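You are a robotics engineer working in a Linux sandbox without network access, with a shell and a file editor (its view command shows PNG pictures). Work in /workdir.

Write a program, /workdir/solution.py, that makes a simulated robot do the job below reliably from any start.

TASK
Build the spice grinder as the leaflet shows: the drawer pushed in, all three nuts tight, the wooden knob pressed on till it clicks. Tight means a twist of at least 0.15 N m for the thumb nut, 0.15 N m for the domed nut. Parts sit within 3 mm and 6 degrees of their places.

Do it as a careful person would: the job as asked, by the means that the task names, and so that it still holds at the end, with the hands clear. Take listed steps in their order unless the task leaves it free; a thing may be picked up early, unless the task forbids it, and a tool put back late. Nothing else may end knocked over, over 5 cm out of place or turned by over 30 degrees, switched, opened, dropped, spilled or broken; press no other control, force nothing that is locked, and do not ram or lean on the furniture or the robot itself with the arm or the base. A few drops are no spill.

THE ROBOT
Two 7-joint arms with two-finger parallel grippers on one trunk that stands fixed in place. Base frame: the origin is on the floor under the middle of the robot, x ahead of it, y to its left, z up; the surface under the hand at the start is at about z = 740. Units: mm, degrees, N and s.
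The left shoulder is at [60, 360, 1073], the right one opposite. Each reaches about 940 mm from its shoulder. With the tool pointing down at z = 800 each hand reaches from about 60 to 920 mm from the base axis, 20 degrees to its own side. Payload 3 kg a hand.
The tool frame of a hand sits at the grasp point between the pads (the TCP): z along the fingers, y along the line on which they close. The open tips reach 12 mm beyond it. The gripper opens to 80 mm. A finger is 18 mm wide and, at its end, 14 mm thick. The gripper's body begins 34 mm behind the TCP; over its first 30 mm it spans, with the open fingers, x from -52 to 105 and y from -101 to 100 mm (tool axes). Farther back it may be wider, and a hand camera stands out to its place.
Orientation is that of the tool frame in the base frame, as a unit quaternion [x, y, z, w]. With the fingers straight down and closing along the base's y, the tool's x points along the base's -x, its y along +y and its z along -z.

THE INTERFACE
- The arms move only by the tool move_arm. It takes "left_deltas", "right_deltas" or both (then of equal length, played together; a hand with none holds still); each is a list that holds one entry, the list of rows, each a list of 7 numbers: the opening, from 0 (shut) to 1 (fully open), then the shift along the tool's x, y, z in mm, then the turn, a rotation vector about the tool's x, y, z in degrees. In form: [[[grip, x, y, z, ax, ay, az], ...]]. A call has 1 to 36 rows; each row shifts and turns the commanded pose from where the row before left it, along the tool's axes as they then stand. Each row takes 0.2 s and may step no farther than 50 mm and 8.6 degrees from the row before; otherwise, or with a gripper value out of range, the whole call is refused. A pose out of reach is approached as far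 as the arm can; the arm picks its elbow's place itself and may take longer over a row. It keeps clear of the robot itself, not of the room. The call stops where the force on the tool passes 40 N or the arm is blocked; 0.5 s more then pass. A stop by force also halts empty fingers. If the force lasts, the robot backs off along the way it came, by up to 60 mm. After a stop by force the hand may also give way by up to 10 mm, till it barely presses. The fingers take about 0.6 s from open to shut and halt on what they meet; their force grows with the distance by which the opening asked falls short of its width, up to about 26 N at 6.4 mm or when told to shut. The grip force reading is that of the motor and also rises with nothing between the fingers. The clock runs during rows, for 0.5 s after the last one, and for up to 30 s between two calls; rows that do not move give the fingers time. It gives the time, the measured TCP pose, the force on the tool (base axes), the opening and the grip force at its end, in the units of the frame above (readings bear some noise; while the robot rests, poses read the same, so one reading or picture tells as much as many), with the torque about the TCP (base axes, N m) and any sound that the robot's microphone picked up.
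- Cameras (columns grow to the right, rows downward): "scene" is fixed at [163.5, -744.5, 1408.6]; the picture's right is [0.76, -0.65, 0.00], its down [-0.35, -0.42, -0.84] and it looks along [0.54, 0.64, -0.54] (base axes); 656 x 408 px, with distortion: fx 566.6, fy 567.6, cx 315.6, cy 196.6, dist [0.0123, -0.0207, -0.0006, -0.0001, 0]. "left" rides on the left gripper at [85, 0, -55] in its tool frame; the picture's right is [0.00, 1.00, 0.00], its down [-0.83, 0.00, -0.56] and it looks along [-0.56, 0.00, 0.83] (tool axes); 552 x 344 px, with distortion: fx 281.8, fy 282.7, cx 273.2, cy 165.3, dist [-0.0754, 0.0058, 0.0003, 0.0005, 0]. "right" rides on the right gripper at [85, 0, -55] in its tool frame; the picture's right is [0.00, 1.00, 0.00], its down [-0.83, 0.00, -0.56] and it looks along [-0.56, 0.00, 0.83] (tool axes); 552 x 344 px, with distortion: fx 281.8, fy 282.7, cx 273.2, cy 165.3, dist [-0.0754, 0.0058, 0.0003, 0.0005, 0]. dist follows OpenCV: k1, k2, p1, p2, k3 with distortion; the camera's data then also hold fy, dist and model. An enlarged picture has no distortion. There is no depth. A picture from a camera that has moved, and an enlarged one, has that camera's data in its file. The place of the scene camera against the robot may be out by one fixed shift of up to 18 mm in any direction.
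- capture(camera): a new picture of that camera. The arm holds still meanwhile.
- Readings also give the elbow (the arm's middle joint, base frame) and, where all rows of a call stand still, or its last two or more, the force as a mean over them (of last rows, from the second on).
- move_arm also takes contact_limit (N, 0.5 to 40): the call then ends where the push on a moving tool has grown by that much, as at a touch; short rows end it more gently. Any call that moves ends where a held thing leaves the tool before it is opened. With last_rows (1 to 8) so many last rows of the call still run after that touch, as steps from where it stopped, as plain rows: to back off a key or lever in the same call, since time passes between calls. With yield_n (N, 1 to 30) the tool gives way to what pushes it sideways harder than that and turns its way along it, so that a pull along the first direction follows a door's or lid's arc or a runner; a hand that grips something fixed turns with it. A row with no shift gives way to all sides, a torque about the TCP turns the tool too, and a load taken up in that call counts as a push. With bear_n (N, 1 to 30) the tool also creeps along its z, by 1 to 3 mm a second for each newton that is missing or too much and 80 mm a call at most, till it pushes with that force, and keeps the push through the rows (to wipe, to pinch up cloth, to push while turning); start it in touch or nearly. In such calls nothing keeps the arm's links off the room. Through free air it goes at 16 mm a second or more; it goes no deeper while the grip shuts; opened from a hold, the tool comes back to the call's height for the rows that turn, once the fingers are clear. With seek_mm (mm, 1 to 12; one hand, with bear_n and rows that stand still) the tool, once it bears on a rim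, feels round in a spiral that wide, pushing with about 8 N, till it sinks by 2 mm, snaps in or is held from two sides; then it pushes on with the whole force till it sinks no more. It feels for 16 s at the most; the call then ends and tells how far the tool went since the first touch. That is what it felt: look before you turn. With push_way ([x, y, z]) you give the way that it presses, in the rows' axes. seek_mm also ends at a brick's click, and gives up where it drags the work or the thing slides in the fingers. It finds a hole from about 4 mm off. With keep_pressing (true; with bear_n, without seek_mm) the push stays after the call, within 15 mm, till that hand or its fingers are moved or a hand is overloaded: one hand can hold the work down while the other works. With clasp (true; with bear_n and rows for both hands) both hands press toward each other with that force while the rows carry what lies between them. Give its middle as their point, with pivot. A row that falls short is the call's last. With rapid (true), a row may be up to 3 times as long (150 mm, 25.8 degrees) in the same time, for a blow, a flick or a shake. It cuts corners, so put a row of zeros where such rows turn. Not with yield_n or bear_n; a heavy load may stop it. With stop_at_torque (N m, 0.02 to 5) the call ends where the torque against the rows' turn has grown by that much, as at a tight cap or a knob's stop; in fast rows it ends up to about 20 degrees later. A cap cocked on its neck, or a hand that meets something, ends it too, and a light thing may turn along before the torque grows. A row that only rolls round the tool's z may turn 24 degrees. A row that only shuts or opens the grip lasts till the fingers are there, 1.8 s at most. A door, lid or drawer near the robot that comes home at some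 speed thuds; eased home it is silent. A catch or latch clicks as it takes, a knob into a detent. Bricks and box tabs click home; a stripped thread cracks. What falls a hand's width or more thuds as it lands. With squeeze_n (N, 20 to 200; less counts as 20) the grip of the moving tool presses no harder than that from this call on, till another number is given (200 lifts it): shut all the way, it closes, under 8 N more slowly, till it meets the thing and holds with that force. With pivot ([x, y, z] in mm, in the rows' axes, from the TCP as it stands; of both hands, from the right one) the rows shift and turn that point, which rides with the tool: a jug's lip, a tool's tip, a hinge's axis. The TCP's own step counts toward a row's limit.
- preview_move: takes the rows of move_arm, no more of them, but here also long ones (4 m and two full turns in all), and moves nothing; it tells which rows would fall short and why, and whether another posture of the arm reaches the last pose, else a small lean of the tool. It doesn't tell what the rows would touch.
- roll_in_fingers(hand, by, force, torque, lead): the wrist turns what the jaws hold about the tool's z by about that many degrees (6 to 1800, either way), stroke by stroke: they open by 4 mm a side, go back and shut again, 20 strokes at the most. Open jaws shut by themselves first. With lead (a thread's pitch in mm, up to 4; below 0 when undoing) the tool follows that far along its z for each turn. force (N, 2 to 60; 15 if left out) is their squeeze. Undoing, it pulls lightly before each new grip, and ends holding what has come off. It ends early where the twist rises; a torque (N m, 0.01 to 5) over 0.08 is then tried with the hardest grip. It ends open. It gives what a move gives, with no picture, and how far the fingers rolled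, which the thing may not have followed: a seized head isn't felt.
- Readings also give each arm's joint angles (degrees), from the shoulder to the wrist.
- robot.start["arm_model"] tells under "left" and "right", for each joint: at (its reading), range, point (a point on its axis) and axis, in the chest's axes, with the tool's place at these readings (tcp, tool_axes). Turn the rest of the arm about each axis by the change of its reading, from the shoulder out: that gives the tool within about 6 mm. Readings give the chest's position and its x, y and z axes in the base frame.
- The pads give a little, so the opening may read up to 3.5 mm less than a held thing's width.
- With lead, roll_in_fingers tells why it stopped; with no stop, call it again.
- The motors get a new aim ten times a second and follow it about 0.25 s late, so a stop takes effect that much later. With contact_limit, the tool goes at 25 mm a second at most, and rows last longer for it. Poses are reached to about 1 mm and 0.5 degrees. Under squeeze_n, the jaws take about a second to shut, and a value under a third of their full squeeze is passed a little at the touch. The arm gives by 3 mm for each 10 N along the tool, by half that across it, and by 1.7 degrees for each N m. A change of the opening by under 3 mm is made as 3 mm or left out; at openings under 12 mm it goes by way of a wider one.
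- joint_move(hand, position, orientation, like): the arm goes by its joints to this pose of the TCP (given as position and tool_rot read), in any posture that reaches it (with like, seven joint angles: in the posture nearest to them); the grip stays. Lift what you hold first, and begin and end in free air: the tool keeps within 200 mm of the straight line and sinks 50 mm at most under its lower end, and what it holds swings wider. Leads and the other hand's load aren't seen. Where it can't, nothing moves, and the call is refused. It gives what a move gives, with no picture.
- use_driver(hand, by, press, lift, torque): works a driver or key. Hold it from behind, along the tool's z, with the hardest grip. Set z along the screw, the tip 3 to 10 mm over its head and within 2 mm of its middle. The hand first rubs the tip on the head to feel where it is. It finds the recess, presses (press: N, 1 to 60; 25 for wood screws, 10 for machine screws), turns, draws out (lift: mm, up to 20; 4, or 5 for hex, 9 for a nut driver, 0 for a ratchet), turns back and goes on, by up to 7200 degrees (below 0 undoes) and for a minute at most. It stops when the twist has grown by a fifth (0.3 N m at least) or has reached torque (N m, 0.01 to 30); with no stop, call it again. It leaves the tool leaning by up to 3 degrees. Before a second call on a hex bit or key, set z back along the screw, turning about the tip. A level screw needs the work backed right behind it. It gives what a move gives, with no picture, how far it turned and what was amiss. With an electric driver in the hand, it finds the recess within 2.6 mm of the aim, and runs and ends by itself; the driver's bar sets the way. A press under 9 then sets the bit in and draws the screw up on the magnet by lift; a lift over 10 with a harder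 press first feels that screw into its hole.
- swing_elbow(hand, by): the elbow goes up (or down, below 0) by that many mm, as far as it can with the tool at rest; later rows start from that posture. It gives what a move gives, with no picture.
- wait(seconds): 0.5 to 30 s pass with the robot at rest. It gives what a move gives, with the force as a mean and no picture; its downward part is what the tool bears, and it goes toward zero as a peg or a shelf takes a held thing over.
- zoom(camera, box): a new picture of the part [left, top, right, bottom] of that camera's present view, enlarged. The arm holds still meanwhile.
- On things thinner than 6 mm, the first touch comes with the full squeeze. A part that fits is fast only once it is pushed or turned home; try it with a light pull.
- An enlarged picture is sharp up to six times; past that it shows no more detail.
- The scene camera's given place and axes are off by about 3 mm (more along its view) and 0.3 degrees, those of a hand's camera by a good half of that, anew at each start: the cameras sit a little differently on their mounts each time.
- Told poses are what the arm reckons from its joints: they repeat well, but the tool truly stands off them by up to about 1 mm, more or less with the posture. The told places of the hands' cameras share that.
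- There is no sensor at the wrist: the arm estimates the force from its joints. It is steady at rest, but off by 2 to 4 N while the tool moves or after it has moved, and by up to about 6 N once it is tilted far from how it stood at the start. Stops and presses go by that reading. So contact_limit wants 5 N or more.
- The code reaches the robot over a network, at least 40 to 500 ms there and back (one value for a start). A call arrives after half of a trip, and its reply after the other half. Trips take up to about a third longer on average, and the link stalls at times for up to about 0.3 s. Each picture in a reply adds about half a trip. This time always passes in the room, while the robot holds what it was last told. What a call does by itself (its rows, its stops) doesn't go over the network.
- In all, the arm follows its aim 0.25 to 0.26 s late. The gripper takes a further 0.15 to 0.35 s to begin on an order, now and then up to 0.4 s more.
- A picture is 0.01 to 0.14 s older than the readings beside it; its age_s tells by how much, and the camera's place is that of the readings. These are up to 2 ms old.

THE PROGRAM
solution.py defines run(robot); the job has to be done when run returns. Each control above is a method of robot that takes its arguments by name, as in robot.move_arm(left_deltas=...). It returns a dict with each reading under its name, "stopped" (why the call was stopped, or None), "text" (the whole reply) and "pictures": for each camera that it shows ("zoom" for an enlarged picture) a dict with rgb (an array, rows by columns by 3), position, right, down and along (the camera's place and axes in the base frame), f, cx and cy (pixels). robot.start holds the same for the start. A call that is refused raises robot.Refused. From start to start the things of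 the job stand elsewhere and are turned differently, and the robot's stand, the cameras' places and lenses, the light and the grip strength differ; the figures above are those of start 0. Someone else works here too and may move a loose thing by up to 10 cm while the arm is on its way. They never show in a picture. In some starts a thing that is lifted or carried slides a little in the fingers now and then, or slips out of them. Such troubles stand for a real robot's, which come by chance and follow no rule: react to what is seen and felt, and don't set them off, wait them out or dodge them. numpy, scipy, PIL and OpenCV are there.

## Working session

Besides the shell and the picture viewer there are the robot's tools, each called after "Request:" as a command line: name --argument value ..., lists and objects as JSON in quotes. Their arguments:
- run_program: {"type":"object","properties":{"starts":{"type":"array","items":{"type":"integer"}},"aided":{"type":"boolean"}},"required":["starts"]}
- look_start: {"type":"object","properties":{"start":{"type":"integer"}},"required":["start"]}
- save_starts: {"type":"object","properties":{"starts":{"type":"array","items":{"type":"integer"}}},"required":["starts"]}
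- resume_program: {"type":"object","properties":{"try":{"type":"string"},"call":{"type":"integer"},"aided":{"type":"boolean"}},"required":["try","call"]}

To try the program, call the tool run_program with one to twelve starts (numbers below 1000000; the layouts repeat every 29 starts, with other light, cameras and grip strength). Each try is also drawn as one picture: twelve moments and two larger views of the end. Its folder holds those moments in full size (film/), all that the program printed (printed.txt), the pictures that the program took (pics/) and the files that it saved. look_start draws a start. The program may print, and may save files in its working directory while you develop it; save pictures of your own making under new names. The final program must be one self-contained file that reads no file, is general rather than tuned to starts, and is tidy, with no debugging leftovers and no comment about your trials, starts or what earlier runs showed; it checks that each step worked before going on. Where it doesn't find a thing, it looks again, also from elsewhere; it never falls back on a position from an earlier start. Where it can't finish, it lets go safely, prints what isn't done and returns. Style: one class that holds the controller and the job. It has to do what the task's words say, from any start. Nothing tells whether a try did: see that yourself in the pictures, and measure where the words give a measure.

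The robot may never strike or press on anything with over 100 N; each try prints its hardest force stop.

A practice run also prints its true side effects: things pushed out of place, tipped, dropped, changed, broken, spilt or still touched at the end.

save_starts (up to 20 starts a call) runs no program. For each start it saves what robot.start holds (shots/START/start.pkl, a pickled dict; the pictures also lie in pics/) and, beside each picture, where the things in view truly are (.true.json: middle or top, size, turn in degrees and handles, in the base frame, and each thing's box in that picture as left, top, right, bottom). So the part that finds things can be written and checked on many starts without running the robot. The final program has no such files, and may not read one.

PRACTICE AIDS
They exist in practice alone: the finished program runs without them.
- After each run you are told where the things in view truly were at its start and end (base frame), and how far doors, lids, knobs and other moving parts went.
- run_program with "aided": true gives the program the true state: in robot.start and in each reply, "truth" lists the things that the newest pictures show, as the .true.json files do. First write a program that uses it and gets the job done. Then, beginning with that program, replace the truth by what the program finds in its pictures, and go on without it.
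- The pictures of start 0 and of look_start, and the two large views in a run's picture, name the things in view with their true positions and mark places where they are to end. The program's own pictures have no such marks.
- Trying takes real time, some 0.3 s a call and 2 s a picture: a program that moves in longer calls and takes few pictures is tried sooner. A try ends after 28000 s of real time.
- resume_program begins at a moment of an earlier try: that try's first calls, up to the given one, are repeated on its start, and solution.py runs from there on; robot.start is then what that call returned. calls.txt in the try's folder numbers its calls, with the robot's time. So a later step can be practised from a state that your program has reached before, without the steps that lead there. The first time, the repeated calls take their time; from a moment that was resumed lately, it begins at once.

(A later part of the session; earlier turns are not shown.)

Request:
run_program --starts '[1,3,5,7,9,11,13,21,23,25,27,17]' --aided true

```text
start 1: the program ran to its end; ended at 2167 s after 1149 calls; force stops 0; side effects: none; picture: runs/079_start1/film.png
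truly, at the start (base frame, mm): spice grinder case middle [707.0, 21.0, 813.0], turned -96.0 degrees; grinder drawer middle [674.0, 173.0, 762.0], turned -89.0 degrees; grinding ring middle [474.0, 0.0, 751.0], turned 90.0 degrees; cone shaft middle [759.0, 292.0, 791.0], turned -108.0 degrees; copper hopper middle [505.0, 264.0, 761.0], turned 15.0 degrees; iron bridge middle [729.0, -166.0, 754.0], turned -102.0 degrees; white bushing middle [835.0, 12.0, 747.0], turned -68.0 degrees; notched collar middle [745.0, -362.0, 744.0], turned 55.0 degrees; red crank middle [596.0, -285.0, 752.0], turned 74.0 degrees; thumb nut middle [529.0, -314.0, 747.0], turned 17.0 degrees; thumb nut middle [579.0, -118.0, 747.0], turned 94.0 degrees; domed nut middle [546.0, 50.0, 749.0], turned 24.0 degrees; wooden knob middle [504.0, -146.0, 754.0], turned -142.0 degrees; grinder parts rest middle [702.0, -160.0, 745.0], turned -102.0 degrees; leaflet middle [909.0, -348.0, 873.0], turned -90.0 degrees
truly, at the end (base frame, mm): spice grinder case middle [619.0, 0.0, 813.0], turned -177.0 degrees; grinder drawer middle [617.0, 22.0, 776.0], turned -177.0 degrees; grinding ring middle [617.0, 0.0, 821.0], turned 47.0 degrees; cone shaft middle [617.0, 0.0, 861.0], turned -6.0 degrees; copper hopper middle [618.0, 0.0, 843.0], turned 17.0 degrees; iron bridge middle [618.0, 0.0, 868.0], turned -178.0 degrees; white bushing middle [618.0, 0.0, 873.0], turned -12.0 degrees; notched collar middle [617.0, 0.0, 885.0], turned 75.0 degrees; red crank middle [574.0, -2.0, 903.0], turned -177.0 degrees; thumb nut middle [559.0, -3.0, 879.0], turned 26.0 degrees; thumb nut middle [679.0, 3.0, 879.0], turned 174.0 degrees; domed nut middle [617.0, 0.0, 909.0], turned -88.0 degrees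; wooden knob middle [529.0, -4.0, 918.0], turned -104.0 degrees
ring: the ring was dropped
shaft: the shaft was dropped
bridge: the bridge was dropped
first thumb nut: the first thumb nut was dropped
first thumb nut: the first thumb nut is not where it was
second thumb nut: the second thumb nut was dropped
bushing: the bushing was dropped
crank: the crank was dropped
knob: the knob was dropped

start 3: the program ran to its end; ended at 1808 s after 919 calls; force stops 0; side effects: none; picture: runs/079_start3/film.png
truly, at the start (base frame, mm): spice grinder case middle [743.0, -95.0, 813.0], turned -15.0 degrees; grinder drawer middle [527.0, 96.0, 762.0], turned 97.0 degrees; grinding ring middle [817.0, 58.0, 751.0], turned -45.0 degrees; cone shaft middle [768.0, 184.0, 791.0], turned -70.0 degrees; copper hopper middle [490.0, 254.0, 761.0], turned -151.0 degrees; iron bridge middle [746.0, -309.0, 754.0], turned -94.0 degrees; white bushing middle [523.0, -98.0, 747.0], turned 58.0 degrees; notched collar middle [506.0, -355.0, 744.0], turned -166.0 degrees; red crank middle [481.0, -3.0, 752.0], turned -170.0 degrees; thumb nut middle [564.0, -229.0, 747.0], turned 87.0 degrees; thumb nut middle [569.0, -45.0, 747.0], turned -72.0 degrees; domed nut middle [691.0, -219.0, 749.0], turned 96.0 degrees; wooden knob middle [584.0, -295.0, 754.0], turned -51.0 degrees; grinder parts rest middle [718.0, -307.0, 745.0], turned -94.0 degrees
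truly, at the end (base frame, mm): spice grinder case middle [701.0, -40.0, 813.0], turned -162.0 degrees; grinder drawer middle [695.0, -19.0, 776.0], turned -162.0 degrees; grinding ring middle [700.0, -41.0, 821.0], turned -44.0 degrees; cone shaft middle [700.0, -41.0, 861.0], turned 9.0 degrees; copper hopper middle [701.0, -40.0, 843.0], turned -150.0 degrees; iron bridge middle [701.0, -40.0, 868.0], turned -162.0 degrees; white bushing middle [700.0, -40.0, 873.0], turned 93.0 degrees; notched collar middle [700.0, -41.0, 885.0], turned -99.0 degrees; red crank middle [659.0, -54.0, 903.0], turned -162.0 degrees; thumb nut middle [758.0, -22.0, 879.0], turned -3.0 degrees; thumb nut middle [644.0, -59.0, 879.0], turned -26.0 degrees; domed nut middle [700.0, -41.0, 909.0], turned 29.0 degrees; wooden knob middle [616.0, -68.0, 918.0], turned -128.0 degrees
bridge: the bridge was dropped
collar: the collar was dropped
crank: the crank was dropped
domed nut: the domed nut was dropped
knob: the knob was dropped

start 5: the program ran to its end; ended at 2662 s after 1362 calls; force stops 0; side effects: none; picture: runs/079_start5/film.png
truly, at the start (base frame, mm): spice grinder case middle [454.0, 95.0, 813.0], turned 7.0 degrees; grinder drawer middle [708.0, 167.0, 762.0], turned -71.0 degrees; grinding ring middle [679.0, -9.0, 751.0], turned 70.0 degrees; cone shaft middle [847.0, 282.0, 791.0], turned -86.0 degrees; copper hopper middle [572.0, 435.0, 761.0], turned 156.0 degrees; iron bridge middle [740.0, -136.0, 754.0], turned -81.0 degrees; white bushing middle [504.0, -167.0, 747.0], turned 141.0 degrees; notched collar middle [600.0, -30.0, 744.0], turned -132.0 degrees; red crank middle [463.0, -61.0, 752.0], turned -158.0 degrees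; thumb nut middle [766.0, -15.0, 747.0], turned -141.0 degrees; thumb nut middle [739.0, -284.0, 747.0], turned -145.0 degrees; domed nut middle [585.0, -123.0, 749.0], turned 70.0 degrees; wooden knob middle [670.0, -254.0, 754.0], turned -31.0 degrees; grinder parts rest middle [712.0, -140.0, 745.0], turned -81.0 degrees; leaflet middle [944.0, -284.0, 873.0], turned -75.0 degrees
truly, at the end (base frame, mm): spice grinder case middle [559.0, 100.0, 813.0], turned -59.0 degrees; grinder drawer middle [540.0, 88.0, 776.0], turned -59.0 degrees; grinding ring middle [559.0, 99.0, 821.0], turned 98.0 degrees; cone shaft middle [560.0, 99.0, 861.0], turned 113.0 degrees; copper hopper middle [559.0, 100.0, 843.0], turned 158.0 degrees; iron bridge middle [559.0, 100.0, 868.0], turned 121.0 degrees; notched collar middle [560.0, 99.0, 885.0], turned -95.0 degrees; red crank middle [582.0, 62.0, 903.0], turned -58.0 degrees; thumb nut middle [528.0, 151.0, 879.0], turned 148.0 degrees; thumb nut middle [590.0, 49.0, 879.0], turned -98.0 degrees; domed nut middle [560.0, 99.0, 909.0], turned 166.0 degrees; wooden knob middle [606.0, 24.0, 918.0], turned -73.0 degrees
drawer: the drawer was dropped
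ring: the ring is not where it was
shaft: the shaft was dropped
bridge: the bridge was dropped
first thumb nut: the first thumb nut was dropped
second thumb nut: the second thumb nut was dropped
bushing: the bushing was dropped
collar: the collar was dropped
collar: the collar is not seated
collar: the collar is not seated
collar: the collar is not seated
crank: the crank was dropped
domed nut: the domed nut was dropped

start 7: the program ran to its end; ended at 2333 s after 1199 calls; force stops 0; side effects: none; picture: runs/079_start7/film.png
truly, at the start (base frame, mm): spice grinder case middle [783.0, 105.0, 813.0], turned 9.0 degrees; grinder drawer middle [655.0, 288.0, 762.0], turned -91.0 degrees; grinding ring middle [752.0, 500.0, 751.0], turned -45.0 degrees; cone shaft middle [897.0, 236.0, 791.0], turned -101.0 degrees; copper hopper middle [495.0, 337.0, 761.0], turned -167.0 degrees; iron bridge middle [821.0, -128.0, 754.0], turned -98.0 degrees; white bushing middle [647.0, 128.0, 747.0], turned -52.0 degrees; notched collar middle [689.0, -29.0, 744.0], turned 72.0 degrees; red crank middle [500.0, 117.0, 752.0], turned 153.0 degrees; thumb nut middle [700.0, -293.0, 747.0], turned 36.0 degrees; thumb nut middle [616.0, -169.0, 747.0], turned 90.0 degrees; domed nut middle [664.0, 67.0, 749.0], turned -151.0 degrees; wooden knob middle [617.0, -57.0, 754.0], turned 54.0 degrees
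truly, at the end (base frame, mm): spice grinder case middle [703.0, 103.0, 813.0], turned 2.0 degrees; grinder drawer middle [703.0, 81.0, 776.0], turned 2.0 degrees; grinding ring middle [703.0, 103.0, 821.0], turned -89.0 degrees; cone shaft middle [704.0, 103.0, 861.0], turned 174.0 degrees; copper hopper middle [702.0, 103.0, 843.0], turned 176.0 degrees; iron bridge middle [702.0, 103.0, 868.0], turned -178.0 degrees; notched collar middle [704.0, 103.0, 885.0], turned -3.0 degrees; red crank middle [747.0, 105.0, 903.0], turned 3.0 degrees; thumb nut middle [643.0, 101.0, 879.0], turned -85.0 degrees; thumb nut middle [763.0, 105.0, 879.0], turned 129.0 degrees; domed nut middle [704.0, 103.0, 909.0], turned 2.0 degrees; wooden knob middle [792.0, 107.0, 918.0], turned -151.0 degrees
drawer: the drawer was dropped
hopper: the hopper was dropped
bridge: the bridge was dropped
first thumb nut: the first thumb nut was dropped
bushing: the bushing was dropped
domed nut: the domed nut was dropped
knob: the knob was dropped

start 9: the program ran to its end; ended at 473 s after 235 calls; force stops 0; side effects: none; picture: runs/079_start9/film.png
truly, at the start (base frame, mm): spice grinder case middle [888.0, 46.0, 813.0], turned 59.0 degrees; grinder drawer middle [694.0, 4.0, 762.0], turned -4.0 degrees; grinding ring middle [452.0, -6.0, 751.0], turned -169.0 degrees; cone shaft middle [738.0, 270.0, 791.0], turned -72.0 degrees; copper hopper middle [511.0, 257.0, 761.0], turned 42.0 degrees; iron bridge middle [749.0, -258.0, 754.0], turned -83.0 degrees; white bushing middle [816.0, -286.0, 747.0], turned 31.0 degrees; notched collar middle [672.0, -137.0, 744.0], turned -76.0 degrees; red crank middle [768.0, -128.0, 752.0], turned 35.0 degrees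; thumb nut middle [652.0, -391.0, 747.0], turned 119.0 degrees; thumb nut middle [610.0, -112.0, 747.0], turned 163.0 degrees; domed nut middle [850.0, -201.0, 749.0], turned -9.0 degrees; wooden knob middle [474.0, -307.0, 754.0], turned -170.0 degrees; grinder parts rest middle [721.0, -261.0, 745.0], turned -83.0 degrees
truly, at the end (base frame, mm): spice grinder case middle [888.0, 46.0, 813.0], turned 59.0 degrees; grinder drawer middle [645.0, -112.0, 775.0], turned -15.0 degrees; grinding ring middle [452.0, -6.0, 751.0], turned -169.0 degrees; cone shaft middle [738.0, 270.0, 791.0], turned -72.0 degrees; copper hopper middle [511.0, 257.0, 761.0], turned 42.0 degrees; iron bridge middle [749.0, -258.0, 754.0], turned -83.0 degrees; white bushing middle [816.0, -286.0, 747.0], turned 31.0 degrees; red crank middle [768.0, -128.0, 752.0], turned 35.0 degrees; thumb nut middle [652.0, -391.0, 747.0], turned 119.0 degrees; thumb nut middle [609.0, -113.0, 747.0], turned 163.0 degrees; domed nut middle [850.0, -201.0, 749.0], turned -9.0 degrees; wooden knob middle [474.0, -307.0, 754.0], turned -170.0 degrees; grinder parts rest middle [721.0, -261.0, 745.0], turned -83.0 degrees
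case: the drawer was dropped
case: not found: collar
case: not found: collar
case: there is no room to work on the case
case: not found: collar
case: not found: collar
case: there is no room to work on the case
case: there is no room to work on the case

start 11: the program ran to its end; ended at 1955 s after 923 calls; force stops 0; side effects: none; picture: runs/079_start11/film.png
truly, at the start (base frame, mm): spice grinder case middle [805.0, 92.0, 813.0], turned -116.0 degrees; grinder drawer middle [627.0, 282.0, 762.0], turned -124.0 degrees; grinding ring middle [839.0, 391.0, 751.0], turned 144.0 degrees; cone shaft middle [841.0, 294.0, 791.0], turned -82.0 degrees; copper hopper middle [633.0, 440.0, 761.0], turned -174.0 degrees; iron bridge middle [846.0, -194.0, 754.0], turned -86.0 degrees; white bushing middle [670.0, 40.0, 747.0], turned 47.0 degrees; notched collar middle [529.0, -130.0, 744.0], turned 117.0 degrees; red crank middle [694.0, -132.0, 752.0], turned 113.0 degrees; thumb nut middle [660.0, -293.0, 747.0], turned -58.0 degrees; thumb nut middle [627.0, 121.0, 747.0], turned 143.0 degrees; domed nut middle [555.0, -67.0, 749.0], turned 46.0 degrees; wooden knob middle [405.0, -192.0, 754.0], turned -116.0 degrees; grinder parts rest middle [818.0, -195.0, 745.0], turned -86.0 degrees; leaflet middle [1010.0, -261.0, 873.0], turned -83.0 degrees
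truly, at the end (base frame, mm): spice grinder case middle [625.0, 42.0, 813.0], turned -119.0 degrees; grinder drawer middle [605.0, 52.0, 776.0], turned -119.0 degrees; grinding ring middle [625.0, 41.0, 821.0], turned -170.0 degrees; cone shaft middle [624.0, 41.0, 861.0], turned -129.0 degrees; copper hopper middle [626.0, 42.0, 843.0], turned -170.0 degrees; iron bridge middle [625.0, 42.0, 868.0], turned 60.0 degrees; notched collar middle [625.0, 41.0, 885.0], turned 117.0 degrees; red crank middle [603.0, 4.0, 903.0], turned -120.0 degrees; thumb nut middle [654.0, 94.0, 879.0], turned -114.0 degrees; thumb nut middle [595.0, -10.0, 879.0], turned -148.0 degrees; domed nut middle [624.0, 41.0, 909.0], turned -30.0 degrees; wooden knob middle [581.0, -35.0, 918.0], turned -31.0 degrees
case: the first thumb nut was dropped
ring: the ring was dropped
bridge: the bridge was dropped
crank: the crank slipped out of the fingers
domed nut: the domed nut was dropped

start 13: the program ran to its end; ended at 2247 s after 1009 calls; force stops 0; side effects: none; picture: runs/079_start13/film.png
truly, at the start (base frame, mm): spice grinder case middle [616.0, -75.0, 813.0], turned 169.0 degrees; grinder drawer middle [516.0, 100.0, 762.0], turned 90.0 degrees; grinding ring middle [877.0, -94.0, 751.0], turned 125.0 degrees; cone shaft middle [746.0, 125.0, 791.0], turned -64.0 degrees; copper hopper middle [587.0, 281.0, 761.0], turned -129.0 degrees; iron bridge middle [663.0, -272.0, 754.0], turned -70.0 degrees; white bushing middle [436.0, -240.0, 747.0], turned -129.0 degrees; notched collar middle [455.0, -82.0, 744.0], turned -65.0 degrees; red crank middle [682.0, -463.0, 752.0], turned 77.0 degrees; thumb nut middle [763.0, -101.0, 747.0],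 turned 150.0 degrees; thumb nut middle [452.0, -442.0, 747.0], turned -172.0 degrees; domed nut middle [482.0, -148.0, 749.0], turned -130.0 degrees; wooden knob middle [743.0, -196.0, 754.0], turned 25.0 degrees; grinder parts rest middle [637.0, -282.0, 745.0], turned -70.0 degrees
truly, at the end (base frame, mm): spice grinder case middle [600.0, -42.0, 813.0], turned -166.0 degrees; grinder drawer middle [594.0, -21.0, 776.0], turned -166.0 degrees; grinding ring middle [599.0, -42.0, 821.0], turned -149.0 degrees; cone shaft middle [599.0, -43.0, 861.0], turned 5.0 degrees; copper hopper middle [600.0, -43.0, 843.0], turned -130.0 degrees; iron bridge middle [601.0, -42.0, 868.0], turned 14.0 degrees; white bushing middle [600.0, -42.0, 873.0], turned -121.0 degrees; notched collar middle [600.0, -43.0, 885.0], turned -73.0 degrees; red crank middle [558.0, -53.0, 903.0], turned -166.0 degrees; thumb nut middle [658.0, -28.0, 879.0], turned 106.0 degrees; thumb nut middle [542.0, -57.0, 879.0], turned -115.0 degrees; domed nut middle [599.0, -43.0, 909.0], turned -121.0 degrees; wooden knob middle [514.0, -64.0, 918.0], turned -96.0 degrees
case: the ring was dropped
drawer: the drawer is not where it was
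ring: the ring slipped out of the fingers
shaft: the shaft was dropped
bridge: the bridge was dropped
second thumb nut: the second thumb nut was dropped
collar: the collar was dropped
domed nut: the domed nut was dropped

start 21: the program ran to its end; ended at 1879 s after 949 calls; force stops 1, the hardest at 40 N; side effects: none; picture: runs/079_start21/film.png
truly, at the start (base frame, mm): spice grinder case middle [630.0, 88.0, 813.0], turned 95.0 degrees; grinder drawer middle [891.0, 90.0, 762.0], turned -86.0 degrees; grinding ring middle [465.0, 231.0, 751.0], turned 42.0 degrees; cone shaft middle [885.0, 177.0, 791.0], turned -80.0 degrees; copper hopper middle [714.0, 291.0, 761.0], turned 11.0 degrees; iron bridge middle [775.0, -227.0, 754.0], turned -112.0 degrees; white bushing middle [788.0, -39.0, 747.0], turned 72.0 degrees; notched collar middle [583.0, -345.0, 744.0], turned 113.0 degrees; red crank middle [610.0, -192.0, 752.0], turned 118.0 degrees; thumb nut middle [428.0, -151.0, 747.0], turned 104.0 degrees; thumb nut middle [719.0, -117.0, 747.0], turned 114.0 degrees; domed nut middle [514.0, 72.0, 749.0], turned 49.0 degrees; wooden knob middle [576.0, -92.0, 754.0], turned 172.0 degrees; grinder parts rest middle [749.0, -217.0, 745.0], turned -112.0 degrees; leaflet middle [991.0, -248.0, 873.0], turned -90.0 degrees
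truly, at the end (base frame, mm): spice grinder case middle [657.0, 20.0, 813.0], turned 160.0 degrees; grinder drawer middle [665.0, 41.0, 776.0], turned 160.0 degrees; grinding ring middle [657.0, 21.0, 821.0], turned 70.0 degrees; cone shaft middle [656.0, 21.0, 861.0], turned -29.0 degrees; copper hopper middle [657.0, 21.0, 843.0], turned 6.0 degrees; iron bridge middle [657.0, 21.0, 868.0], turned 160.0 degrees; white bushing middle [657.0, 21.0, 873.0], turned -95.0 degrees; notched collar middle [657.0, 21.0, 885.0], turned 99.0 degrees; red crank middle [616.0, 36.0, 903.0], turned 160.0 degrees; thumb nut middle [601.0, 41.0, 879.0], turned 90.0 degrees; thumb nut middle [714.0, 0.0, 879.0], turned -29.0 degrees; domed nut middle [656.0, 21.0, 909.0], turned -110.0 degrees; wooden knob middle [573.0, 51.0, 918.0], turned 179.0 degrees
drawer: the drawer was dropped
drawer: the drawer slipped out of the fingers
ring: the ring was dropped
bridge: the bridge was dropped
second thumb nut: the second thumb nut was dropped
bushing: the bushing was dropped
knob: the knob was dropped

start 23: the program ran to its end; ended at 1793 s after 889 calls; force stops 0; side effects: none; picture: runs/079_start23/film.png
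truly, at the start (base frame, mm): spice grinder case middle [690.0, 0.0, 813.0], turned -90.0 degrees; grinder drawer middle [629.0, 146.0, 762.0], turned -81.0 degrees; grinding ring middle [857.0, 74.0, 751.0], turned 3.0 degrees; cone shaft middle [790.0, 281.0, 791.0], turned -83.0 degrees; copper hopper middle [485.0, -19.0, 761.0], turned 121.0 degrees; iron bridge middle [765.0, -273.0, 754.0], turned -82.0 degrees; white bushing middle [639.0, -174.0, 747.0], turned -157.0 degrees; notched collar middle [419.0, -128.0, 744.0], turned 157.0 degrees; red crank middle [542.0, -207.0, 752.0], turned -85.0 degrees; thumb nut middle [594.0, -242.0, 747.0], turned -134.0 degrees; thumb nut middle [369.0, -187.0, 747.0], turned 114.0 degrees; domed nut middle [708.0, -152.0, 749.0], turned 9.0 degrees; wooden knob middle [551.0, -311.0, 754.0], turned -172.0 degrees; grinder parts rest middle [737.0, -277.0, 745.0], turned -82.0 degrees; leaflet middle [956.0, -280.0, 873.0], turned -89.0 degrees
truly, at the end (base frame, mm): spice grinder case middle [662.0, -21.0, 813.0], turned -155.0 degrees; grinder drawer middle [653.0, -1.0, 776.0], turned -155.0 degrees; grinding ring middle [662.0, -21.0, 821.0], turned 73.0 degrees; cone shaft middle [661.0, -21.0, 861.0], turned -74.0 degrees; copper hopper middle [662.0, -21.0, 843.0], turned 117.0 degrees; iron bridge middle [662.0, -21.0, 868.0], turned -155.0 degrees; white bushing middle [662.0, -21.0, 874.0], turned -80.0 degrees; notched collar middle [662.0, -21.0, 886.0], turned 151.0 degrees; red crank middle [622.0, -40.0, 903.0], turned -155.0 degrees; thumb nut middle [717.0, 4.0, 879.0], turned 127.0 degrees; thumb nut middle [608.0, -47.0, 879.0], turned -152.0 degrees; domed nut middle [661.0, -21.0,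 909.0], turned 158.0 degrees; wooden knob middle [582.0, -59.0, 918.0], turned 142.0 degrees
ring: the ring was dropped
shaft: the shaft was dropped
bridge: the bridge was dropped
bushing: the bushing was dropped
domed nut: the domed nut was dropped
knob: the knob slipped out of the fingers

start 25: the program ran to its end; ended at 1789 s after 931 calls; force stops 0; side effects: none; picture: runs/079_start25/film.png
truly, at the start (base frame, mm): spice grinder case middle [881.0, -14.0, 813.0], turned 32.0 degrees; grinder drawer middle [662.0, 101.0, 762.0], turned -96.0 degrees; grinding ring middle [431.0, 191.0, 751.0], turned -61.0 degrees; cone shaft middle [751.0, 193.0, 791.0], turned -100.0 degrees; copper hopper middle [630.0, 263.0, 761.0], turned 172.0 degrees; iron bridge middle [771.0, -312.0, 754.0], turned -97.0 degrees; white bushing middle [517.0, -181.0, 747.0], turned -162.0 degrees; notched collar middle [633.0, -140.0, 744.0], turned -3.0 degrees; red crank middle [598.0, -82.0, 752.0], turned 34.0 degrees; thumb nut middle [480.0, -38.0, 747.0], turned 118.0 degrees; thumb nut middle [779.0, -191.0, 747.0], turned 144.0 degrees; domed nut middle [574.0, -452.0, 749.0], turned -139.0 degrees; wooden knob middle [708.0, -92.0, 754.0], turned 17.0 degrees; grinder parts rest middle [744.0, -309.0, 745.0], turned -97.0 degrees
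truly, at the end (base frame, mm): spice grinder case middle [619.0, 79.0, 813.0], turned -87.0 degrees; grinder drawer middle [597.0, 78.0, 776.0], turned -87.0 degrees; grinding ring middle [619.0, 79.0, 821.0], turned -102.0 degrees; cone shaft middle [619.0, 79.0, 861.0], turned -96.0 degrees; copper hopper middle [619.0, 80.0, 843.0], turned 143.0 degrees; iron bridge middle [619.0, 80.0, 868.0], turned -88.0 degrees; notched collar middle [619.0, 79.0, 885.0], turned -2.0 degrees; red crank middle [621.0, 35.0, 903.0], turned -87.0 degrees; thumb nut middle [616.0, 139.0, 879.0], turned -56.0 degrees; thumb nut middle [622.0, 20.0, 879.0], turned -59.0 degrees; domed nut middle [619.0, 78.0, 909.0], turned 137.0 degrees; wooden knob middle [623.0, -10.0, 918.0], turned -132.0 degrees
first thumb nut: the first thumb nut was dropped
second thumb nut: the second thumb nut was dropped
crank: the crank has been moved
crank: the crank was dropped
domed nut: the domed nut was dropped
knob: the knob was dropped

start 27: the program ran to its end; ended at 3132 s after 1429 calls; force stops 0; side effects: none; picture: runs/079_start27/film.png
truly, at the start (base frame, mm): spice grinder case middle [799.0, 105.0, 813.0], turned -104.0 degrees; grinder drawer middle [689.0, 318.0, 762.0], turned 54.0 degrees; grinding ring middle [764.0, 454.0, 751.0], turned 111.0 degrees; cone shaft middle [901.0, 245.0, 791.0], turned -122.0 degrees; copper hopper middle [512.0, 415.0, 761.0], turned -133.0 degrees; iron bridge middle [838.0, -111.0, 754.0], turned -103.0 degrees; white bushing middle [755.0, -204.0, 747.0], turned -102.0 degrees; notched collar middle [537.0, 272.0, 744.0], turned 135.0 degrees; red crank middle [490.0, -139.0, 752.0], turned -149.0 degrees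; thumb nut middle [489.0, -35.0, 747.0], turned -64.0 degrees; thumb nut middle [609.0, -77.0, 747.0], turned -21.0 degrees; domed nut middle [685.0, -30.0, 749.0], turned 158.0 degrees; wooden knob middle [665.0, 63.0, 754.0], turned -9.0 degrees; grinder parts rest middle [810.0, -104.0, 745.0], turned -103.0 degrees
truly, at the end (base frame, mm): spice grinder case middle [700.0, 98.0, 813.0], turned 176.0 degrees; grinder drawer middle [701.0, 120.0, 776.0], turned 176.0 degrees; grinding ring middle [699.0, 97.0, 821.0], turned 158.0 degrees; cone shaft middle [699.0, 98.0, 861.0], turned -12.0 degrees; copper hopper middle [700.0, 98.0, 843.0], turned -156.0 degrees; iron bridge middle [700.0, 98.0, 868.0], turned 176.0 degrees; notched collar middle [699.0, 98.0, 885.0], turned 145.0 degrees; red crank middle [656.0, 100.0, 903.0], turned 177.0 degrees; thumb nut middle [760.0, 94.0, 879.0], turned 140.0 degrees; thumb nut middle [640.0, 102.0, 879.0], turned -105.0 degrees; domed nut middle [699.0, 98.0, 909.0], turned -37.0 degrees; wooden knob middle [611.0, 103.0, 918.0], turned 55.0 degrees
case: the knob slipped out of the fingers
drawer: the drawer was dropped
ring: the ring is not where it was
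shaft: the shaft was dropped
hopper: the hopper was dropped
first thumb nut: the first thumb nut was dropped
first thumb nut: the first thumb nut slipped out of the fingers
second thumb nut: the second thumb nut was dropped
bushing: the bushing was dropped
crank: the crank was dropped
domed nut: the domed nut was dropped
knob: the knob was dropped

start 17: the program ran to its end; ended at 2242 s after 1127 calls; force stops 0; side effects: none; picture: runs/079_start17/film.png
truly, at the start (base frame, mm): spice grinder case middle [742.0, 48.0, 813.0], turned -90.0 degrees; grinder drawer middle [550.0, 204.0, 762.0], turned 113.0 degrees; grinding ring middle [830.0, 215.0, 751.0], turned -24.0 degrees; cone shaft middle [823.0, 334.0, 791.0], turned -71.0 degrees; copper hopper middle [509.0, 405.0, 761.0], turned 86.0 degrees; iron bridge middle [785.0, -155.0, 754.0], turned -106.0 degrees; white bushing middle [551.0, 90.0, 747.0], turned 146.0 degrees; notched collar middle [622.0, -6.0, 744.0], turned 26.0 degrees; red crank middle [880.0, 74.0, 752.0], turned -53.0 degrees; thumb nut middle [681.0, -332.0, 747.0], turned 31.0 degrees; thumb nut middle [444.0, -154.0, 747.0], turned 178.0 degrees; domed nut middle [803.0, -331.0, 749.0], turned 149.0 degrees; wooden knob middle [502.0, -63.0, 754.0], turned -173.0 degrees; grinder parts rest middle [759.0, -147.0, 745.0], turned -106.0 degrees
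truly, at the end (base frame, mm): spice grinder case middle [703.0, 21.0, 813.0], turned -149.0 degrees; grinder drawer middle [691.0, 39.0, 776.0], turned -149.0 degrees; grinding ring middle [702.0, 20.0, 821.0], turned -48.0 degrees; cone shaft middle [702.0, 20.0, 861.0], turned 22.0 degrees; copper hopper middle [702.0, 20.0, 843.0], turned 79.0 degrees; iron bridge middle [703.0, 21.0, 868.0], turned -149.0 degrees; white bushing middle [702.0, 20.0, 874.0], turned -134.0 degrees; notched collar middle [702.0, 20.0, 886.0], turned 24.0 degrees; red crank middle [665.0, -2.0, 903.0], turned -149.0 degrees; thumb nut middle [754.0, 52.0, 879.0], turned -39.0 degrees; thumb nut middle [652.0, -11.0, 879.0], turned -79.0 degrees; domed nut middle [702.0, 20.0, 909.0], turned 30.0 degrees; wooden knob middle [626.0, -25.0, 918.0], turned -47.0 degrees
drawer: the drawer was dropped
ring: the ring was dropped
hopper: the hopper was dropped
bridge: the bridge was dropped
second thumb nut: the second thumb nut was dropped
bushing: the bushing was dropped
crank: the crank was dropped
domed nut: the domed nut was dropped
knob: the knob was dropped
```

```bash
cd /workdir && cp clean_v8.py solution.py; grep -n "== collar" -A70 runs/079_start5/log.txt | cut -c1-235 | sed -n 1,75p
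```

```text
254:== collar (call 720, 1479 s, real 1356)
255- pick collar right at [601. -31. 754.] heading 120 lean [0. 0. 0.]
256-  see #724 collar: OK q0.62 c0.59 [600.51 -31.72 740.24] y0.00 t0.10 moved(tool) [ 0.29  0.33 -0.24] [-0.02 -0.09 -0.  ] true-err [ 0.52 -1.72  0.74] yaw -132.0 tilt 0
257-   #726 1488s r {'contact_limit': 10} p[599.9, -32.9, 753.8] F[0.0, -1.8, 1.7] gap 55.6  
258-  gap 38.0
259-DROP collar 7 from [601. -32. 740.] at [482. -13. 848.]
260-!! collar: the collar was dropped
261-== RECOVER (call 730, 1495 s, real 1366)
262-  see #766 case: OK q0.81 c0.53 [559.18  99.21 739.14] y-58.35 t0.10 moved(tool) [0.62 0.31 0.87] [-0.1   0.02 -0.26] true-err [ 0.2  -0.91 -0.36] yaw -59.0 tilt 0
263-  see #767 collar: FAIL q0.14 c0.31 [558.99  99.06 878.13] y-58.35 t0.13 moved(tool) [0.22 0.1  2.  ] [ 0.09  0.11 -0.  ] true-err [ 50.   125.06 131.63] yaw -167.0 tilt 21
264-  sighted collar False [  0.   0. 141.] y0.00 t0.00
265-  see #768 case: OK q0.80 c0.53 [559.09  99.05 739.01] y-58.24 t0.09 moved(tool) [ 0.09 -0.16  0.13] [ 0.03  0.04 -0.1 ] true-err [ 0.16 -1.04 -0.49] yaw -59.0 tilt 0
266-  see #769 collar: FAIL q0.16 c0.36 [559.13  99.16 877.62] y-58.24 t0.41 moved(tool) [0.07 0.29 2.39] [ 0.03  0.36 -0.  ] true-err [ 50.17 125.16 131.12] yaw -167.0 tilt 21
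267-  sighted collar False [  0.   0. 141.] y0.00 t0.00
268- TRUE collar [([509.0, -26.0, 751.0], -167.0, 21)]
269-!! collar: the collar is not seated
270-== RECOVER (call 769, 1549 s, real 1402)
271-  see #805 case: OK q0.77 c0.55 [559.17  97.95 738.87] y-58.54 t0.12 moved(tool) [1.55 0.02 1.13] [0.1  0.07 0.04] true-err [ 0.1  -1.91 -0.63] yaw -59.0 tilt 0
272-  see #806 collar: FAIL q0.27 c0.35 [559.24  98.33 888.62] y-58.54 t0.48 moved(tool) [-0.23 -0.12 -8.75] [ 0.14 -0.49 -0.  ] true-err [ 50.2  124.31 142.12] yaw -167.0 tilt 21
273-  sighted collar False [  0.   0. 141.] y0.00 t0.00
274-  see #807 case: OK q0.79 c0.55 [559.17  98.2  738.79] y-58.43 t0.11 moved(tool) [-0.22  0.11  0.08] [ 0.01 -0.04 -0.11] true-err [ 0.06 -1.7  -0.71] yaw -59.0 tilt 0
275-  see #808 collar: FAIL q0.28 c0.39 [559.07  98.72 888.27] y-58.43 t0.54 moved(tool) [-0.37  0.06 -8.48] [-0.   -0.56 -0.  ] true-err [ 50.04 124.69 141.77] yaw -167.0 tilt 21
276-  sighted collar False [  0.   0. 141.] y0.00 t0.00
277- TRUE collar [([509.0, -26.0, 751.0], -167.0, 21)]
278-!! collar: the collar is not seated
279-== RECOVER (call 808, 1612 s, real 1444)
280-  see #845 case: OK q0.88 c0.55 [559.26  98.63 738.28] y-58.55 t0.06 moved(tool) [0.07 0.78 1.72] [ 0.01  0.06 -0.03] true-err [ 0.21 -1.31 -1.22] yaw -59.0 tilt 0
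281-  see #846 collar: FAIL q0.14 c0.27 [558.81  98.63 878.22] y-58.55 t0.18 moved(tool) [-0.09  0.36  1.06] [ 0.06  0.1  -0.  ] true-err [ 49.8  124.64 131.72] yaw -167.0 tilt 21
282-  sighted collar False [  0.   0. 141.] y0.00 t0.00
283-  see #847 case: OK q0.88 c0.55 [559.24  98.58 738.35] y-58.55 t0.05 moved(tool) [ 0.03  0.05 -0.07] [ 0.   -0.01 -0.  ] true-err [ 0.2  -1.38 -1.15] yaw -59.0 tilt 0
284-  see #848 collar: FAIL q0.13 c0.33 [558.92  99.07 886.71] y-58.55 t0.19 moved(tool) [-0.45  0.02 -7.36] [ 0.05 -0.22  0.  ] true-err [ 49.92 125.05 140.21] yaw -167.0 tilt 21
285-  sighted collar False [  0.   0. 141.] y0.00 t0.00
286- TRUE collar [([509.0, -26.0, 751.0], -167.0, 21)]
287-!! collar: the collar is not seated
288-== RECOVER (call 848, 1676 s, real 1485)
289-  see #883 collar: OK q0.39 c0.80 [511.32 -28.67 742.59] y-0.17 t5.11 moved(tool) [-1.45 -0.01 -0.98] [-0.07 -0.51 -0.06] true-err [ 2.19 -2.29 -3.93] yaw -167.0 tilt 21
290- survey {'leafle': (945.0, -283.0, -75), 'case': (560.0, 99.0, -59), 'rest': (712.0, -140.0, 99), 'crank': (504.0, -45.0, -158), 'knob': (686.0, -266.0, 151), 'domed ': (586.0, -124.0, 0), 'collar': (511.0, -27.0, 0)}
291- TRUE collar [([509.0, -26.0, 751.0], -167.0, 21)]
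292-  see #889 collar: OK q0.42 c0.80 [511.77 -29.18 742.93] y-0.33 t5.35 moved(tool) [-1.55  0.17 -1.23] [-0.32 -0.54 -0.16] true-err [ 2.63 -2.78 -3.59] yaw -167.0 tilt 21
293-== RECOVERED (call 892, 1753 s, real 1547)
294- pick collar right at [511. -27. 758.] heading -90 lean [-1. 25.  0.]
295-   #898 1768s r {'by': 15.778529873645766} p[508.7, -46.0, 797.7] F[-0.9, 0.1, -0.6] gap 55.9  
296-  see #899 collar: OK q0.60 c0.79 [509.51 -26.66 744.99] y-0.59 t4.93 moved(tool) [ 2.53 -1.28 -2.49] [-0.03 -0.04  0.12] true-err [ 0.42 -0.29 -1.53] yaw -167.0 tilt 21
297-   #902 1772s r {'contact_limit': 10} p[507.9, -25.4, 757.3] F[-1.1, -0.4, 0.7] gap 55.9  
298-  gap 38.2
299- put down [ 500. -160.  740.] y30.00 t0.00
300-  see #909 collar: OK q0.53 c0.76 [ 501.2  -161.32  761.8 ] y30.25 t13.33 moved(tool) [ 0.75  0.08 -5.11] [  0.17 -13.63   0.13] true-err [-0.32 -0.42  0.18] yaw -135.0 tilt 17
301-   #911 1785s r {'contact_limit': 6} p[500.6, -160.7, 755.7] F[1.0, -0.6, -0.1] gap 38.2  
302- pick collar right at [ 500. -160.  754.] heading -45 lean [-0. -0. -0.]
303-  see #918 collar: OK q0.60 c0.65 [ 499.89 -158.87  740.04] y29.94 t0.16 moved(tool) [ 0.97  0.46 -0.03] [-0.04 -0.16  0.  ] true-err [-0.12  0.14  0.54] yaw -134.0 tilt 0
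304-   #921 1798s r {'contact_limit': 10} p[499.5, -158.5, 753.4] F[1.7, -1.2, -0.8] gap 56.2  
305-  gap 39.0
306-  see #928 case: OK q0.80 c0.53 [559.19  99.15 738.94] y-58.30 t0.18 moved(tool) [0.4  0.11 1.06] [-0.18 -0.01 -0.26] true-err [ 0.18 -1.09 -0.56] yaw -59.0 tilt 0
307-  see #929 collar: OK q0.63 c0.67 [559.53  99.95 920.68] y76.60 t0.38 moved(tool) [-0.53  0.08 -0.48] [-0.04 -0.27  0.  ] true-err [ 0.51 -1.08 -0.82] yaw -88.0 tilt 0
308-  see #930 shaft: OK q0.37 c0.50 [559.24  98.8  808.96] y46.70 t0.09 moved(tool) [-0.06 -0.12 -0.01] [ 0.2  -0.08  0.  ] true-err [ 1.16 -1.19 -0.54] yaw -40.0 tilt 0
309-   #932 1815s r {'contact_limit': 6} p[559.2, 98.1, 894.1] F[1.9, -1.9, 1.8] gap 39.0 stopped in row 13 (right hand): the force on the tool changed by as much as was asked; the 
310-  see #935 case: OK q0.80 c0.54 [559.13  98.87 739.17] y-58.27 t0.14 moved(tool) [ 0.07 -0.28 -0.23] [ 0.05  0.02 -0.04] true-err [ 0.15 -1.3  -0.33] yaw -59.0 tilt 0
311-  see #936 collar: OK q0.75 c0.69 [558.83  98.71 881.09] y76.73 t0.82 moved(tool) [ 0.33  0.18 -0.91] [ 0.03 -0.83  0.  ] true-err [ 0.77 -1.3   0.59] yaw -88.0 tilt 0
312-  sighted collar True [ -0.33  -0.19 141.91] y135.00 t0.83
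313-== crank (call 936, 1818 s, real 1582)
314- pick crank right at [504. -45. 754.] heading 22 lean [0. 0. 0.]
315-  see #940 crank: OK q0.83 c0.75 [502.47 -45.33 740.3 ] y-158.38 t0.43 moved(tool) [ 1.3   0.35 -0.3 ] [0.08 0.42 0.14] true-err [-1.35 -0.5   1.12] yaw -158.0 tilt 0
316-   #942 1827s r {'contact_limit': 10} p[502.2, -45.5, 754.0] F[0.6, -3.0, -0.4] gap 39.0  
317-  gap 21.6
318-DROP crank 0 from [502. -45. 740.] at [502. -45. 833.]
319-!! crank: the crank was dropped
320-== RECOVER (call 945, 1832 s, real 1589)
321-   #974 1891s r {'by': 15.367722713432158} p[390.3, -188.2, 973.9] F[0.7, -1.7, 1.2] gap 79.8  
322-  see #971 crank: OK q0.74 c0.66 [506.43 -45.34 737.98] y-158.55 t1.00 moved(tool) [-1.66  0.75  2.02] [ 0.81 -0.6   0.2 ] true-err [ 1.57 -1.22 -0.98] yaw -158.0 tilt 0
323- survey {'leafle': (945.0, -282.0, -75), 'case': (560.0, 100.0, -59), 'rest': (712.0, -141.0, 100), 'knob': (685.0, -266.0, 150), 'domed ': (586.0, -123.0, 0), 'crank': (505.0, -44.0, -158)}
324- TRUE crank [([464.0, -60.0, 752.0], -158.0, 0)]
```

```bash
cd /workdir && cut -c1-330 runs/079_start9/log.txt | head -50
```

```text
== find (call 0, 0 s, real 0)
 survey {'leafle': (994.0, -297.0, -89), 'case': (888.0, 45.0, 59), 'drawer': (694.0, 4.0, -3), 'hopper': (511.0, 256.0, 0), 'bridge': (749.0, -259.0, 97), 'rest': (721.0, -262.0, 97), 'crank': (731.0, -154.0, 35), 'ring': (452.0, -8.0, 0), 'knob': (456.0, -311.0, 9), 'collar': (673.0, -138.0, 0), 'bushin': (816.0, -288.0, 0), '
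== case (call 14, 13 s, real 176)
 pick drawer right at [654. -15. 776.] heading 87 lean [0. 0. 0.]
  see #22 drawer: OK q0.67 c0.65 [694.34   5.48 739.9 ] y-3.66 t0.09 moved(tool) [-1.25  0.05  0.1 ] [0.09 0.01 0.2 ] true-err [0.31 1.49 0.26] yaw -4.0 tilt 0
   #24 59s r {'contact_limit': 10} p[654.2, -13.9, 777.0] F[0.0, -0.8, 0.7] gap 22.3  
  gap 4.8
 put down [ 480.86 -159.77  740.  ] y-75.00 t0.00
DROP drawer 4 from [694.   5. 740.] at [ 604. -121.  804.]
!! case: the drawer was dropped
== RECOVER (call 27, 64 s, real 227)
  see #53 drawer: OK q0.35 c0.57 [ 645.28 -106.95  744.46] y-14.47 t4.18 moved(tool) [ 2.52 -0.06 -0.11] [ 0.46 -0.39 -0.22] true-err [ 1.81  5.61 -8.24] yaw -15.0 tilt 10
  see #60 second thumb nut: OK q0.75 c0.74 [ 651.31 -391.32  740.01] y0.39 t0.83 moved(tool) [ 0.4  -1.97 -0.02] [ 0.08 -0.83 -0.  ] true-err [-0.73 -0.23  0.01] yaw 119.0 tilt 0
 TRUE drawer [([645.0, -112.0, 775.0], -15.0, 10)]
!! case: not found: collar
== RECOVER (call 79, 154 s, real 372)
 TRUE drawer [([645.0, -112.0, 775.0], -15.0, 10)]
!! case: not found: collar
== RECOVER (call 111, 205 s, real 448)
 survey {'leafle': (995.0, -298.0, -89), 'case': (888.0, 45.0, 59), 'hopper': (511.0, 256.0, 0), 'bridge': (749.0, -259.0, 97), 'rest': (721.0, -262.0, 98), 'crank': (732.0, -154.0, 35), 'ring': (452.0, -7.0, 0), 'knob': (456.0, -311.0, 10), 'collar': (674.0, -136.0, 0), 'bushin': (816.0, -288.0, 0), 'first ': (651.0, -392.0, 0)
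 TRUE drawer [([645.0, -112.0, 775.0], -15.0, 10)]
== RECOVERED (call 131, 238 s, real 478)
!! case: there is no room to work on the case
== RECOVER (call 131, 238 s, real 734)
 TRUE drawer [([645.0, -112.0, 775.0], -15.0, 10)]
!! case: not found: collar
== RECOVER (call 163, 311 s, real 791)
 TRUE drawer [([645.0, -112.0, 775.0], -15.0, 10)]
!! case: not found: collar
== RECOVER (call 195, 359 s, real 836)
 survey {'leafle': (994.0, -297.0, -88), 'case': (888.0, 45.0, 60), 'hopper': (511.0, 257.0, 0), 'bridge': (748.0, -259.0, 97), 'rest': (721.0, -262.0, 97), 'crank': (732.0, -154.0, 34), 'ring': (452.0, -7.0, 0), 'knob': (456.0, -311.0, 10), 'collar': (674.0, -136.0, 0), 'bushin': (816.0, -287.0, 0), 'first ': (652.0, -392.0, 0)
 TRUE drawer [([645.0, -112.0, 775.0], -15.0, 10)]
== RECOVERED (call 215, 388 s, real 861)
!! case: there is no room to work on the case
== RECOVER (call 215, 388 s, real 978)
 survey {'leafle': (994.0, -297.0, -89), 'case': (888.0, 45.0, 59), 'hopper': (511.0, 257.0, 0), 'bridge': (749.0, -259.0, 97), 'rest': (721.0, -262.0, 97), 'crank': (732.0, -153.0, 35), 'ring': (452.0, -7.0, 0), 'knob': (456.0, -311.0, 9), 'collar': (674.0, -136.0, 0), 'bushin': (816.0, -287.0, 0), 'first ': (652.0, -392.0, 0),
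 TRUE drawer [([645.0, -112.0, 775.0], -15.0, 10)]
== RECOVERED (call 234, 442 s, real 1006)
!! case: there is no room to work on the case
AUDIT drawe [-260.6, 149.2, -2.0] t10 y-74; ring [-269.1, 346.9, -70.5] t0; shaft [114.7, 243.9, -70.5] t0; hoppe [-13.3, 431.8, -82.0] t0; bridg [-332.2, -37.4, -114.0] t0; bushi [-321.7, -109.3, -126.5] t0; crank [-255.0, 13.2, -150.5] t0 y-24; thumb [-436.1, -22.8, -132.0] t0; thumb [-220.0, 157.3, -132.0] t3; domed [-231.3, 
```

```bash
cd /workdir && grep " survey" runs/079_start9/log.txt | cut -c280-520; grep -n "DROP first" -A12 runs/079_start1/log.txt | cut -c1-250; grep -n "def layer_maker" -A62 src/40_search.py | cut -d- -f2- | cut -c1-125
```

```text
(673.0, -138.0, 0), 'bushin': (816.0, -288.0, 0), 'first ': (651.0, -392.0, 0), 'second': (609.0, -114.0, 0), 'domed ': (850.0, -202.0, 0), 'shaft': (738.0, 269.0, 0)}
': (816.0, -288.0, 0), 'first ': (651.0, -392.0, 0), 'second': (651.0, -392.0, 0), 'domed ': (851.0, -203.0, 0), 'shaft': (738.0, 268.0, 0), 'drawer': (646.0, -112.0, -14)}
': (816.0, -287.0, 0), 'first ': (652.0, -392.0, 0), 'second': (652.0, -392.0, 0), 'domed ': (850.0, -202.0, 0), 'shaft': (737.0, 269.0, 0), 'drawer': (645.0, -112.0, -14)}
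: (816.0, -287.0, 0), 'first ': (652.0, -392.0, 0), 'second': (651.0, -392.0, 0), 'domed ': (851.0, -202.0, 0), 'shaft': (737.0, 269.0, 0), 'drawer': (646.0, -112.0, -14)}
131:DROP first thumb nut 3 from [ 529. -313.  740.] at [ 496. -222.  787.]
132-!! first thumb nut: the first thumb nut was dropped
133-== RECOVER (call 362, 565 s, real 734)
134-  see #388 first thumb nut: OK q0.73 c0.76 [ 514.12 -273.1   740.42] y0.05 t0.56 moved(tool) [-0.39  0.48 -0.42] [ 0.1  -0.55 -0.  ] true-err [ 1.09 -0.04  0.42] yaw 18.0 tilt 0
135- survey {'leafle': (912.0, -352.0, -90), 'case': (619.0, -1.0, -178), 'rest': (702.0, -160.0, 77), 'crank': (585.0, -327.0, 73), 'knob': (490.0, -158.0, 40), 'collar': (745.0, -362.0, 0), 'bushin': (834.0, 12.0, 0), 'second': (579.0, -119.0, 0), 
136- TRUE first thumb nut [([513.0, -273.0, 747.0], 18.0, 0), ([579.0, -118.0, 747.0], 94.0, 0)]
137-  see #395 first thumb nut: OK q0.75 c0.76 [ 514.24 -273.36  740.19] y0.15 t0.57 moved(tool) [-0.03 -0.13 -0.19] [-0.29 -0.49 -0.  ] true-err [ 1.18 -0.32  0.19] yaw 18.0 tilt 0
138-== RECOVERED (call 399, 624 s, real 810)
139- pick first thumb nut right at [ 514. -273.  755.] heading 0 lean [-0.  0. -0.]
140-  see #403 first thumb nut: FAIL q0.01 c0.00 [ 515.08 -265.04  740.05] y0.15 t0.00 moved(tool) [-0.76  8.23 -0.05] [-0.  0.  0.] true-err [-43.92 -32.04   0.05] yaw 18.0 tilt 0
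141-!! first thumb nut: the first thumb nut is not where it was
142-== RECOVER (call 403, 634 s, real 814)
143-  see #428 first thumb nut: OK q0.75 c0.78 [ 561.89 -230.93  740.3 ] y0.08 t0.44 moved(tool) [ 0.14 -0.04 -0.3 ] [ 0.19 -0.4  -0.  ] true-err [0.89 0.13 0.3 ] yaw 18.0 tilt 0
70:def layer_maker(views, known):
    """Gives layer(colour, *heights): from -1 to 1, whether the views show that colour there."""
    masks = [unexplained(view, known) for view in views]
    coarse = cv2.resize(GRID, None, fx=0.25, fy=0.25)

    @functools.cache
    def layer(colour, *heights):
        total, weight = 0.0, 0.3
        for view, mask in zip(views, masks):
            share, seen = 0.0, 1.0
            for height in heights:
                plane = np.dstack([coarse, np.full(coarse.shape[:2], TABLE_Z + height)])
                pixels = cv2.resize(project(view, plane)[0].astype(np.float32), GRID.shape[1::-1])
                share = np.maximum(share, sample(colour_maps(view)[colour], pixels))
                seen = seen * cv2.remap(mask, pixels, None, cv2.INTER_LINEAR)
            total, weight = total + seen * (2 * share - 1), weight + seen
        return total / weight

    return layer


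def wall_distance(views):
    """The x at which the table ends ahead of the robot."""
    table = cv2.blur(layer_maker(views, [])("table", 0), (5, 5)) > 0.3
    ends = np.where(table, GRID[..., 0], 0).max(axis=0)
    return np.percentile(ends[(GRID[0, :, 1] > 50) & (GRID[0, :, 1] < 450)], 60)


def colour_probes(solids):
    """Points, in groups of one colour and height, that show of solids from above."""
    groups = {}
    for solid in solids:
        if solid["colour"] == "steel":
            along = np.linspace(solid["low"][2], solid["high"][2], 21 if len(solids) == 1 else 0)
            points = carry(solid["frame"], np.outer(along, UP))
        else:
            points = surface_points(solid, CELL) - 0.8 * UP
            points = points[inside(solid, carry(inv(solid["frame"]), points), 0.3)] + 0.8 * UP
            points = points[~hidden(points, 1e4 * UP, solids) & (points[:, 2] < 100)]
        step = max(4, round(np.ptp(points[:, 2]) / 8)) if len(points) else 1
        for point in points:
            groups.setdefault((solid["colour"], round(point[2] / step) * step), []).append(point)
    return groups


def template_score(layer, groups, outline, yaw):
    """For every grid cell, how well the probes fit there with bare table round them."""
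    half = int(norm(outline[:, :2], axis=1).max() / CELL) + 7

    def cells(points):
        return np.rint(carry(turn(z=yaw), points)[:, :2] / CELL).astype(np.int32) + half

    score, count = 0.0, sum(map(len, groups.values()))
    for (colour, height), points in groups.items():
        kernel = np.zeros((2 * half + 1,) * 2, np.float32)
        np.add.at(kernel, tuple(cells(points).T), 1 / count)
        score = score + cv2.filter2D(layer(colour, height), -1, kernel)
    outside = np.ones((2 * half + 1,) * 2, np.uint8)
    cv2.fillConvexPoly(outside, cv2.convexHull(cells(outline)[:, ::-1].copy()), 0)
    away = cv2.distanceTransform(outside, cv2.DIST_L2, 3)
    border = ((away > 0.5) & (away < 4)).astype(np.float32)
    top = max(height for _, height in groups)
    return (score + cv2.filter2D(layer("table", 0, top), -1, border / border.sum())) / 2
```

```bash
cd /workdir && export OMP_NUM_THREADS=1; grep -n "^def fit_pose" -A50 src/30_edges.py | cut -d- -f2- | cut -c1-120; grep -n "^def edge_tally" -A10 src/30_edges.py | cut -d- -f2-; ls runs/079_start9/v00[3-6]*.pkl | tr '\n' ' '; ls runs/079_start5/v08[78]*.pkl | tr '\n' ' '
```

```text
92:def fit_pose(solids, pose, views, others, spread, reach, axes=np.eye(4)):
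    """Refine a pose by the edges in the views; returns it with the share of edges found.

    spread holds the likely shifts and turns along the given axes, and reach is how
    far an edge may be from where the pose puts it.
    """
    spread, axes, drift = np.array(spread, float), axes[:3, :3], np.zeros(6)
    middle = np.mean([carry(s["frame"], (s["low"] + s["high"]) / 2) for s in solids], axis=0)
    distance = min(norm(view["camera"][:3, 3] - pose[:3, 3]) / view["fx"] for view in views)
    finest = max(1.2, 3.6 * distance)
    for stage, span in enumerate(np.geomspace(max(reach, finest), finest, 3)):
        centre, found = carry(pose, middle), []
        for view in views:
            points, tangents, weight = visible_edges(placed(solids, pose), view, others)
            if len(points):
                offsets, contrast, sideways = edge_evidence(view, points, tangents, span)
                levers = np.radians(np.cross(points - centre, sideways))
                found.append((*contrast_peaks(offsets, contrast), weight,
                              np.hstack([sideways @ axes, levers @ axes])))
        if sum(len(entry[0]) for entry in found) < 25:
            return pose, 0.0
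        place, strength, weight, jacobian = (np.concatenate(column) for column in zip(*found))
        step, support = solve_edges(place, strength, weight, jacobian, spread, drift,
                                    span / 6, search=stage == 0)
        drift += step
        pose = shift(*(centre + axes @ step[:3])) @ turn(*(axes @ step[3:])) @ shift(*-centre) @ pose
    return pose, float(np.average(support, weights=weight ** 3))


def edge_tally(solids, view, others):
    """The edges of placed solids that a view bears out, less those that it does not."""
    points, tangents, weight = visible_edges(solids, view, others)
    if not len(points):
        return 0.0
    place, strength = contrast_peaks(*edge_evidence(view, points, tangents, 1.5)[:2])
    return weight @ ((strength * np.exp(-8 * place ** 2)).max(axis=1) - 0.2)

121:def edge_tally(solids, view, others):
    """The edges of placed solids that a view bears out, less those that it does not."""
    points, tangents, weight = visible_edges(solids, view, others)
    if not len(points):
        return 0.0
    place, strength = contrast_peaks(*edge_evidence(view, points, tangents, 1.5)[:2])
    return weight @ ((strength * np.exp(-8 * place ** 2)).max(axis=1) - 0.2)

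runs/079_start9/v0037.pkl runs/079_start9/v0038.pkl runs/079_start9/v0040.pkl runs/079_start9/v0041.pkl runs/079_start9/v0043.pkl runs/079_start9/v0044.pkl runs/079_start9/v0046.pkl runs/079_start9/v0047.pkl runs/079_start9/v0053.pkl runs/079_start9/v0057.pkl runs/079_start9/v0060.pkl runs/079_start9/v0063.pkl runs/079_start9/v0069.pkl runs/079_start5/v0870.pkl runs/079_start5/v0872.pkl runs/079_start5/v0873.pkl runs/079_start5/v0875.pkl runs/079_start5/v0876.pkl runs/079_start5/v0878.pkl runs/079_start5/v0879.pkl runs/079_start5/v0883.pkl runs/079_start5/v0886.pkl runs/079_start5/v0889.pkl 
```

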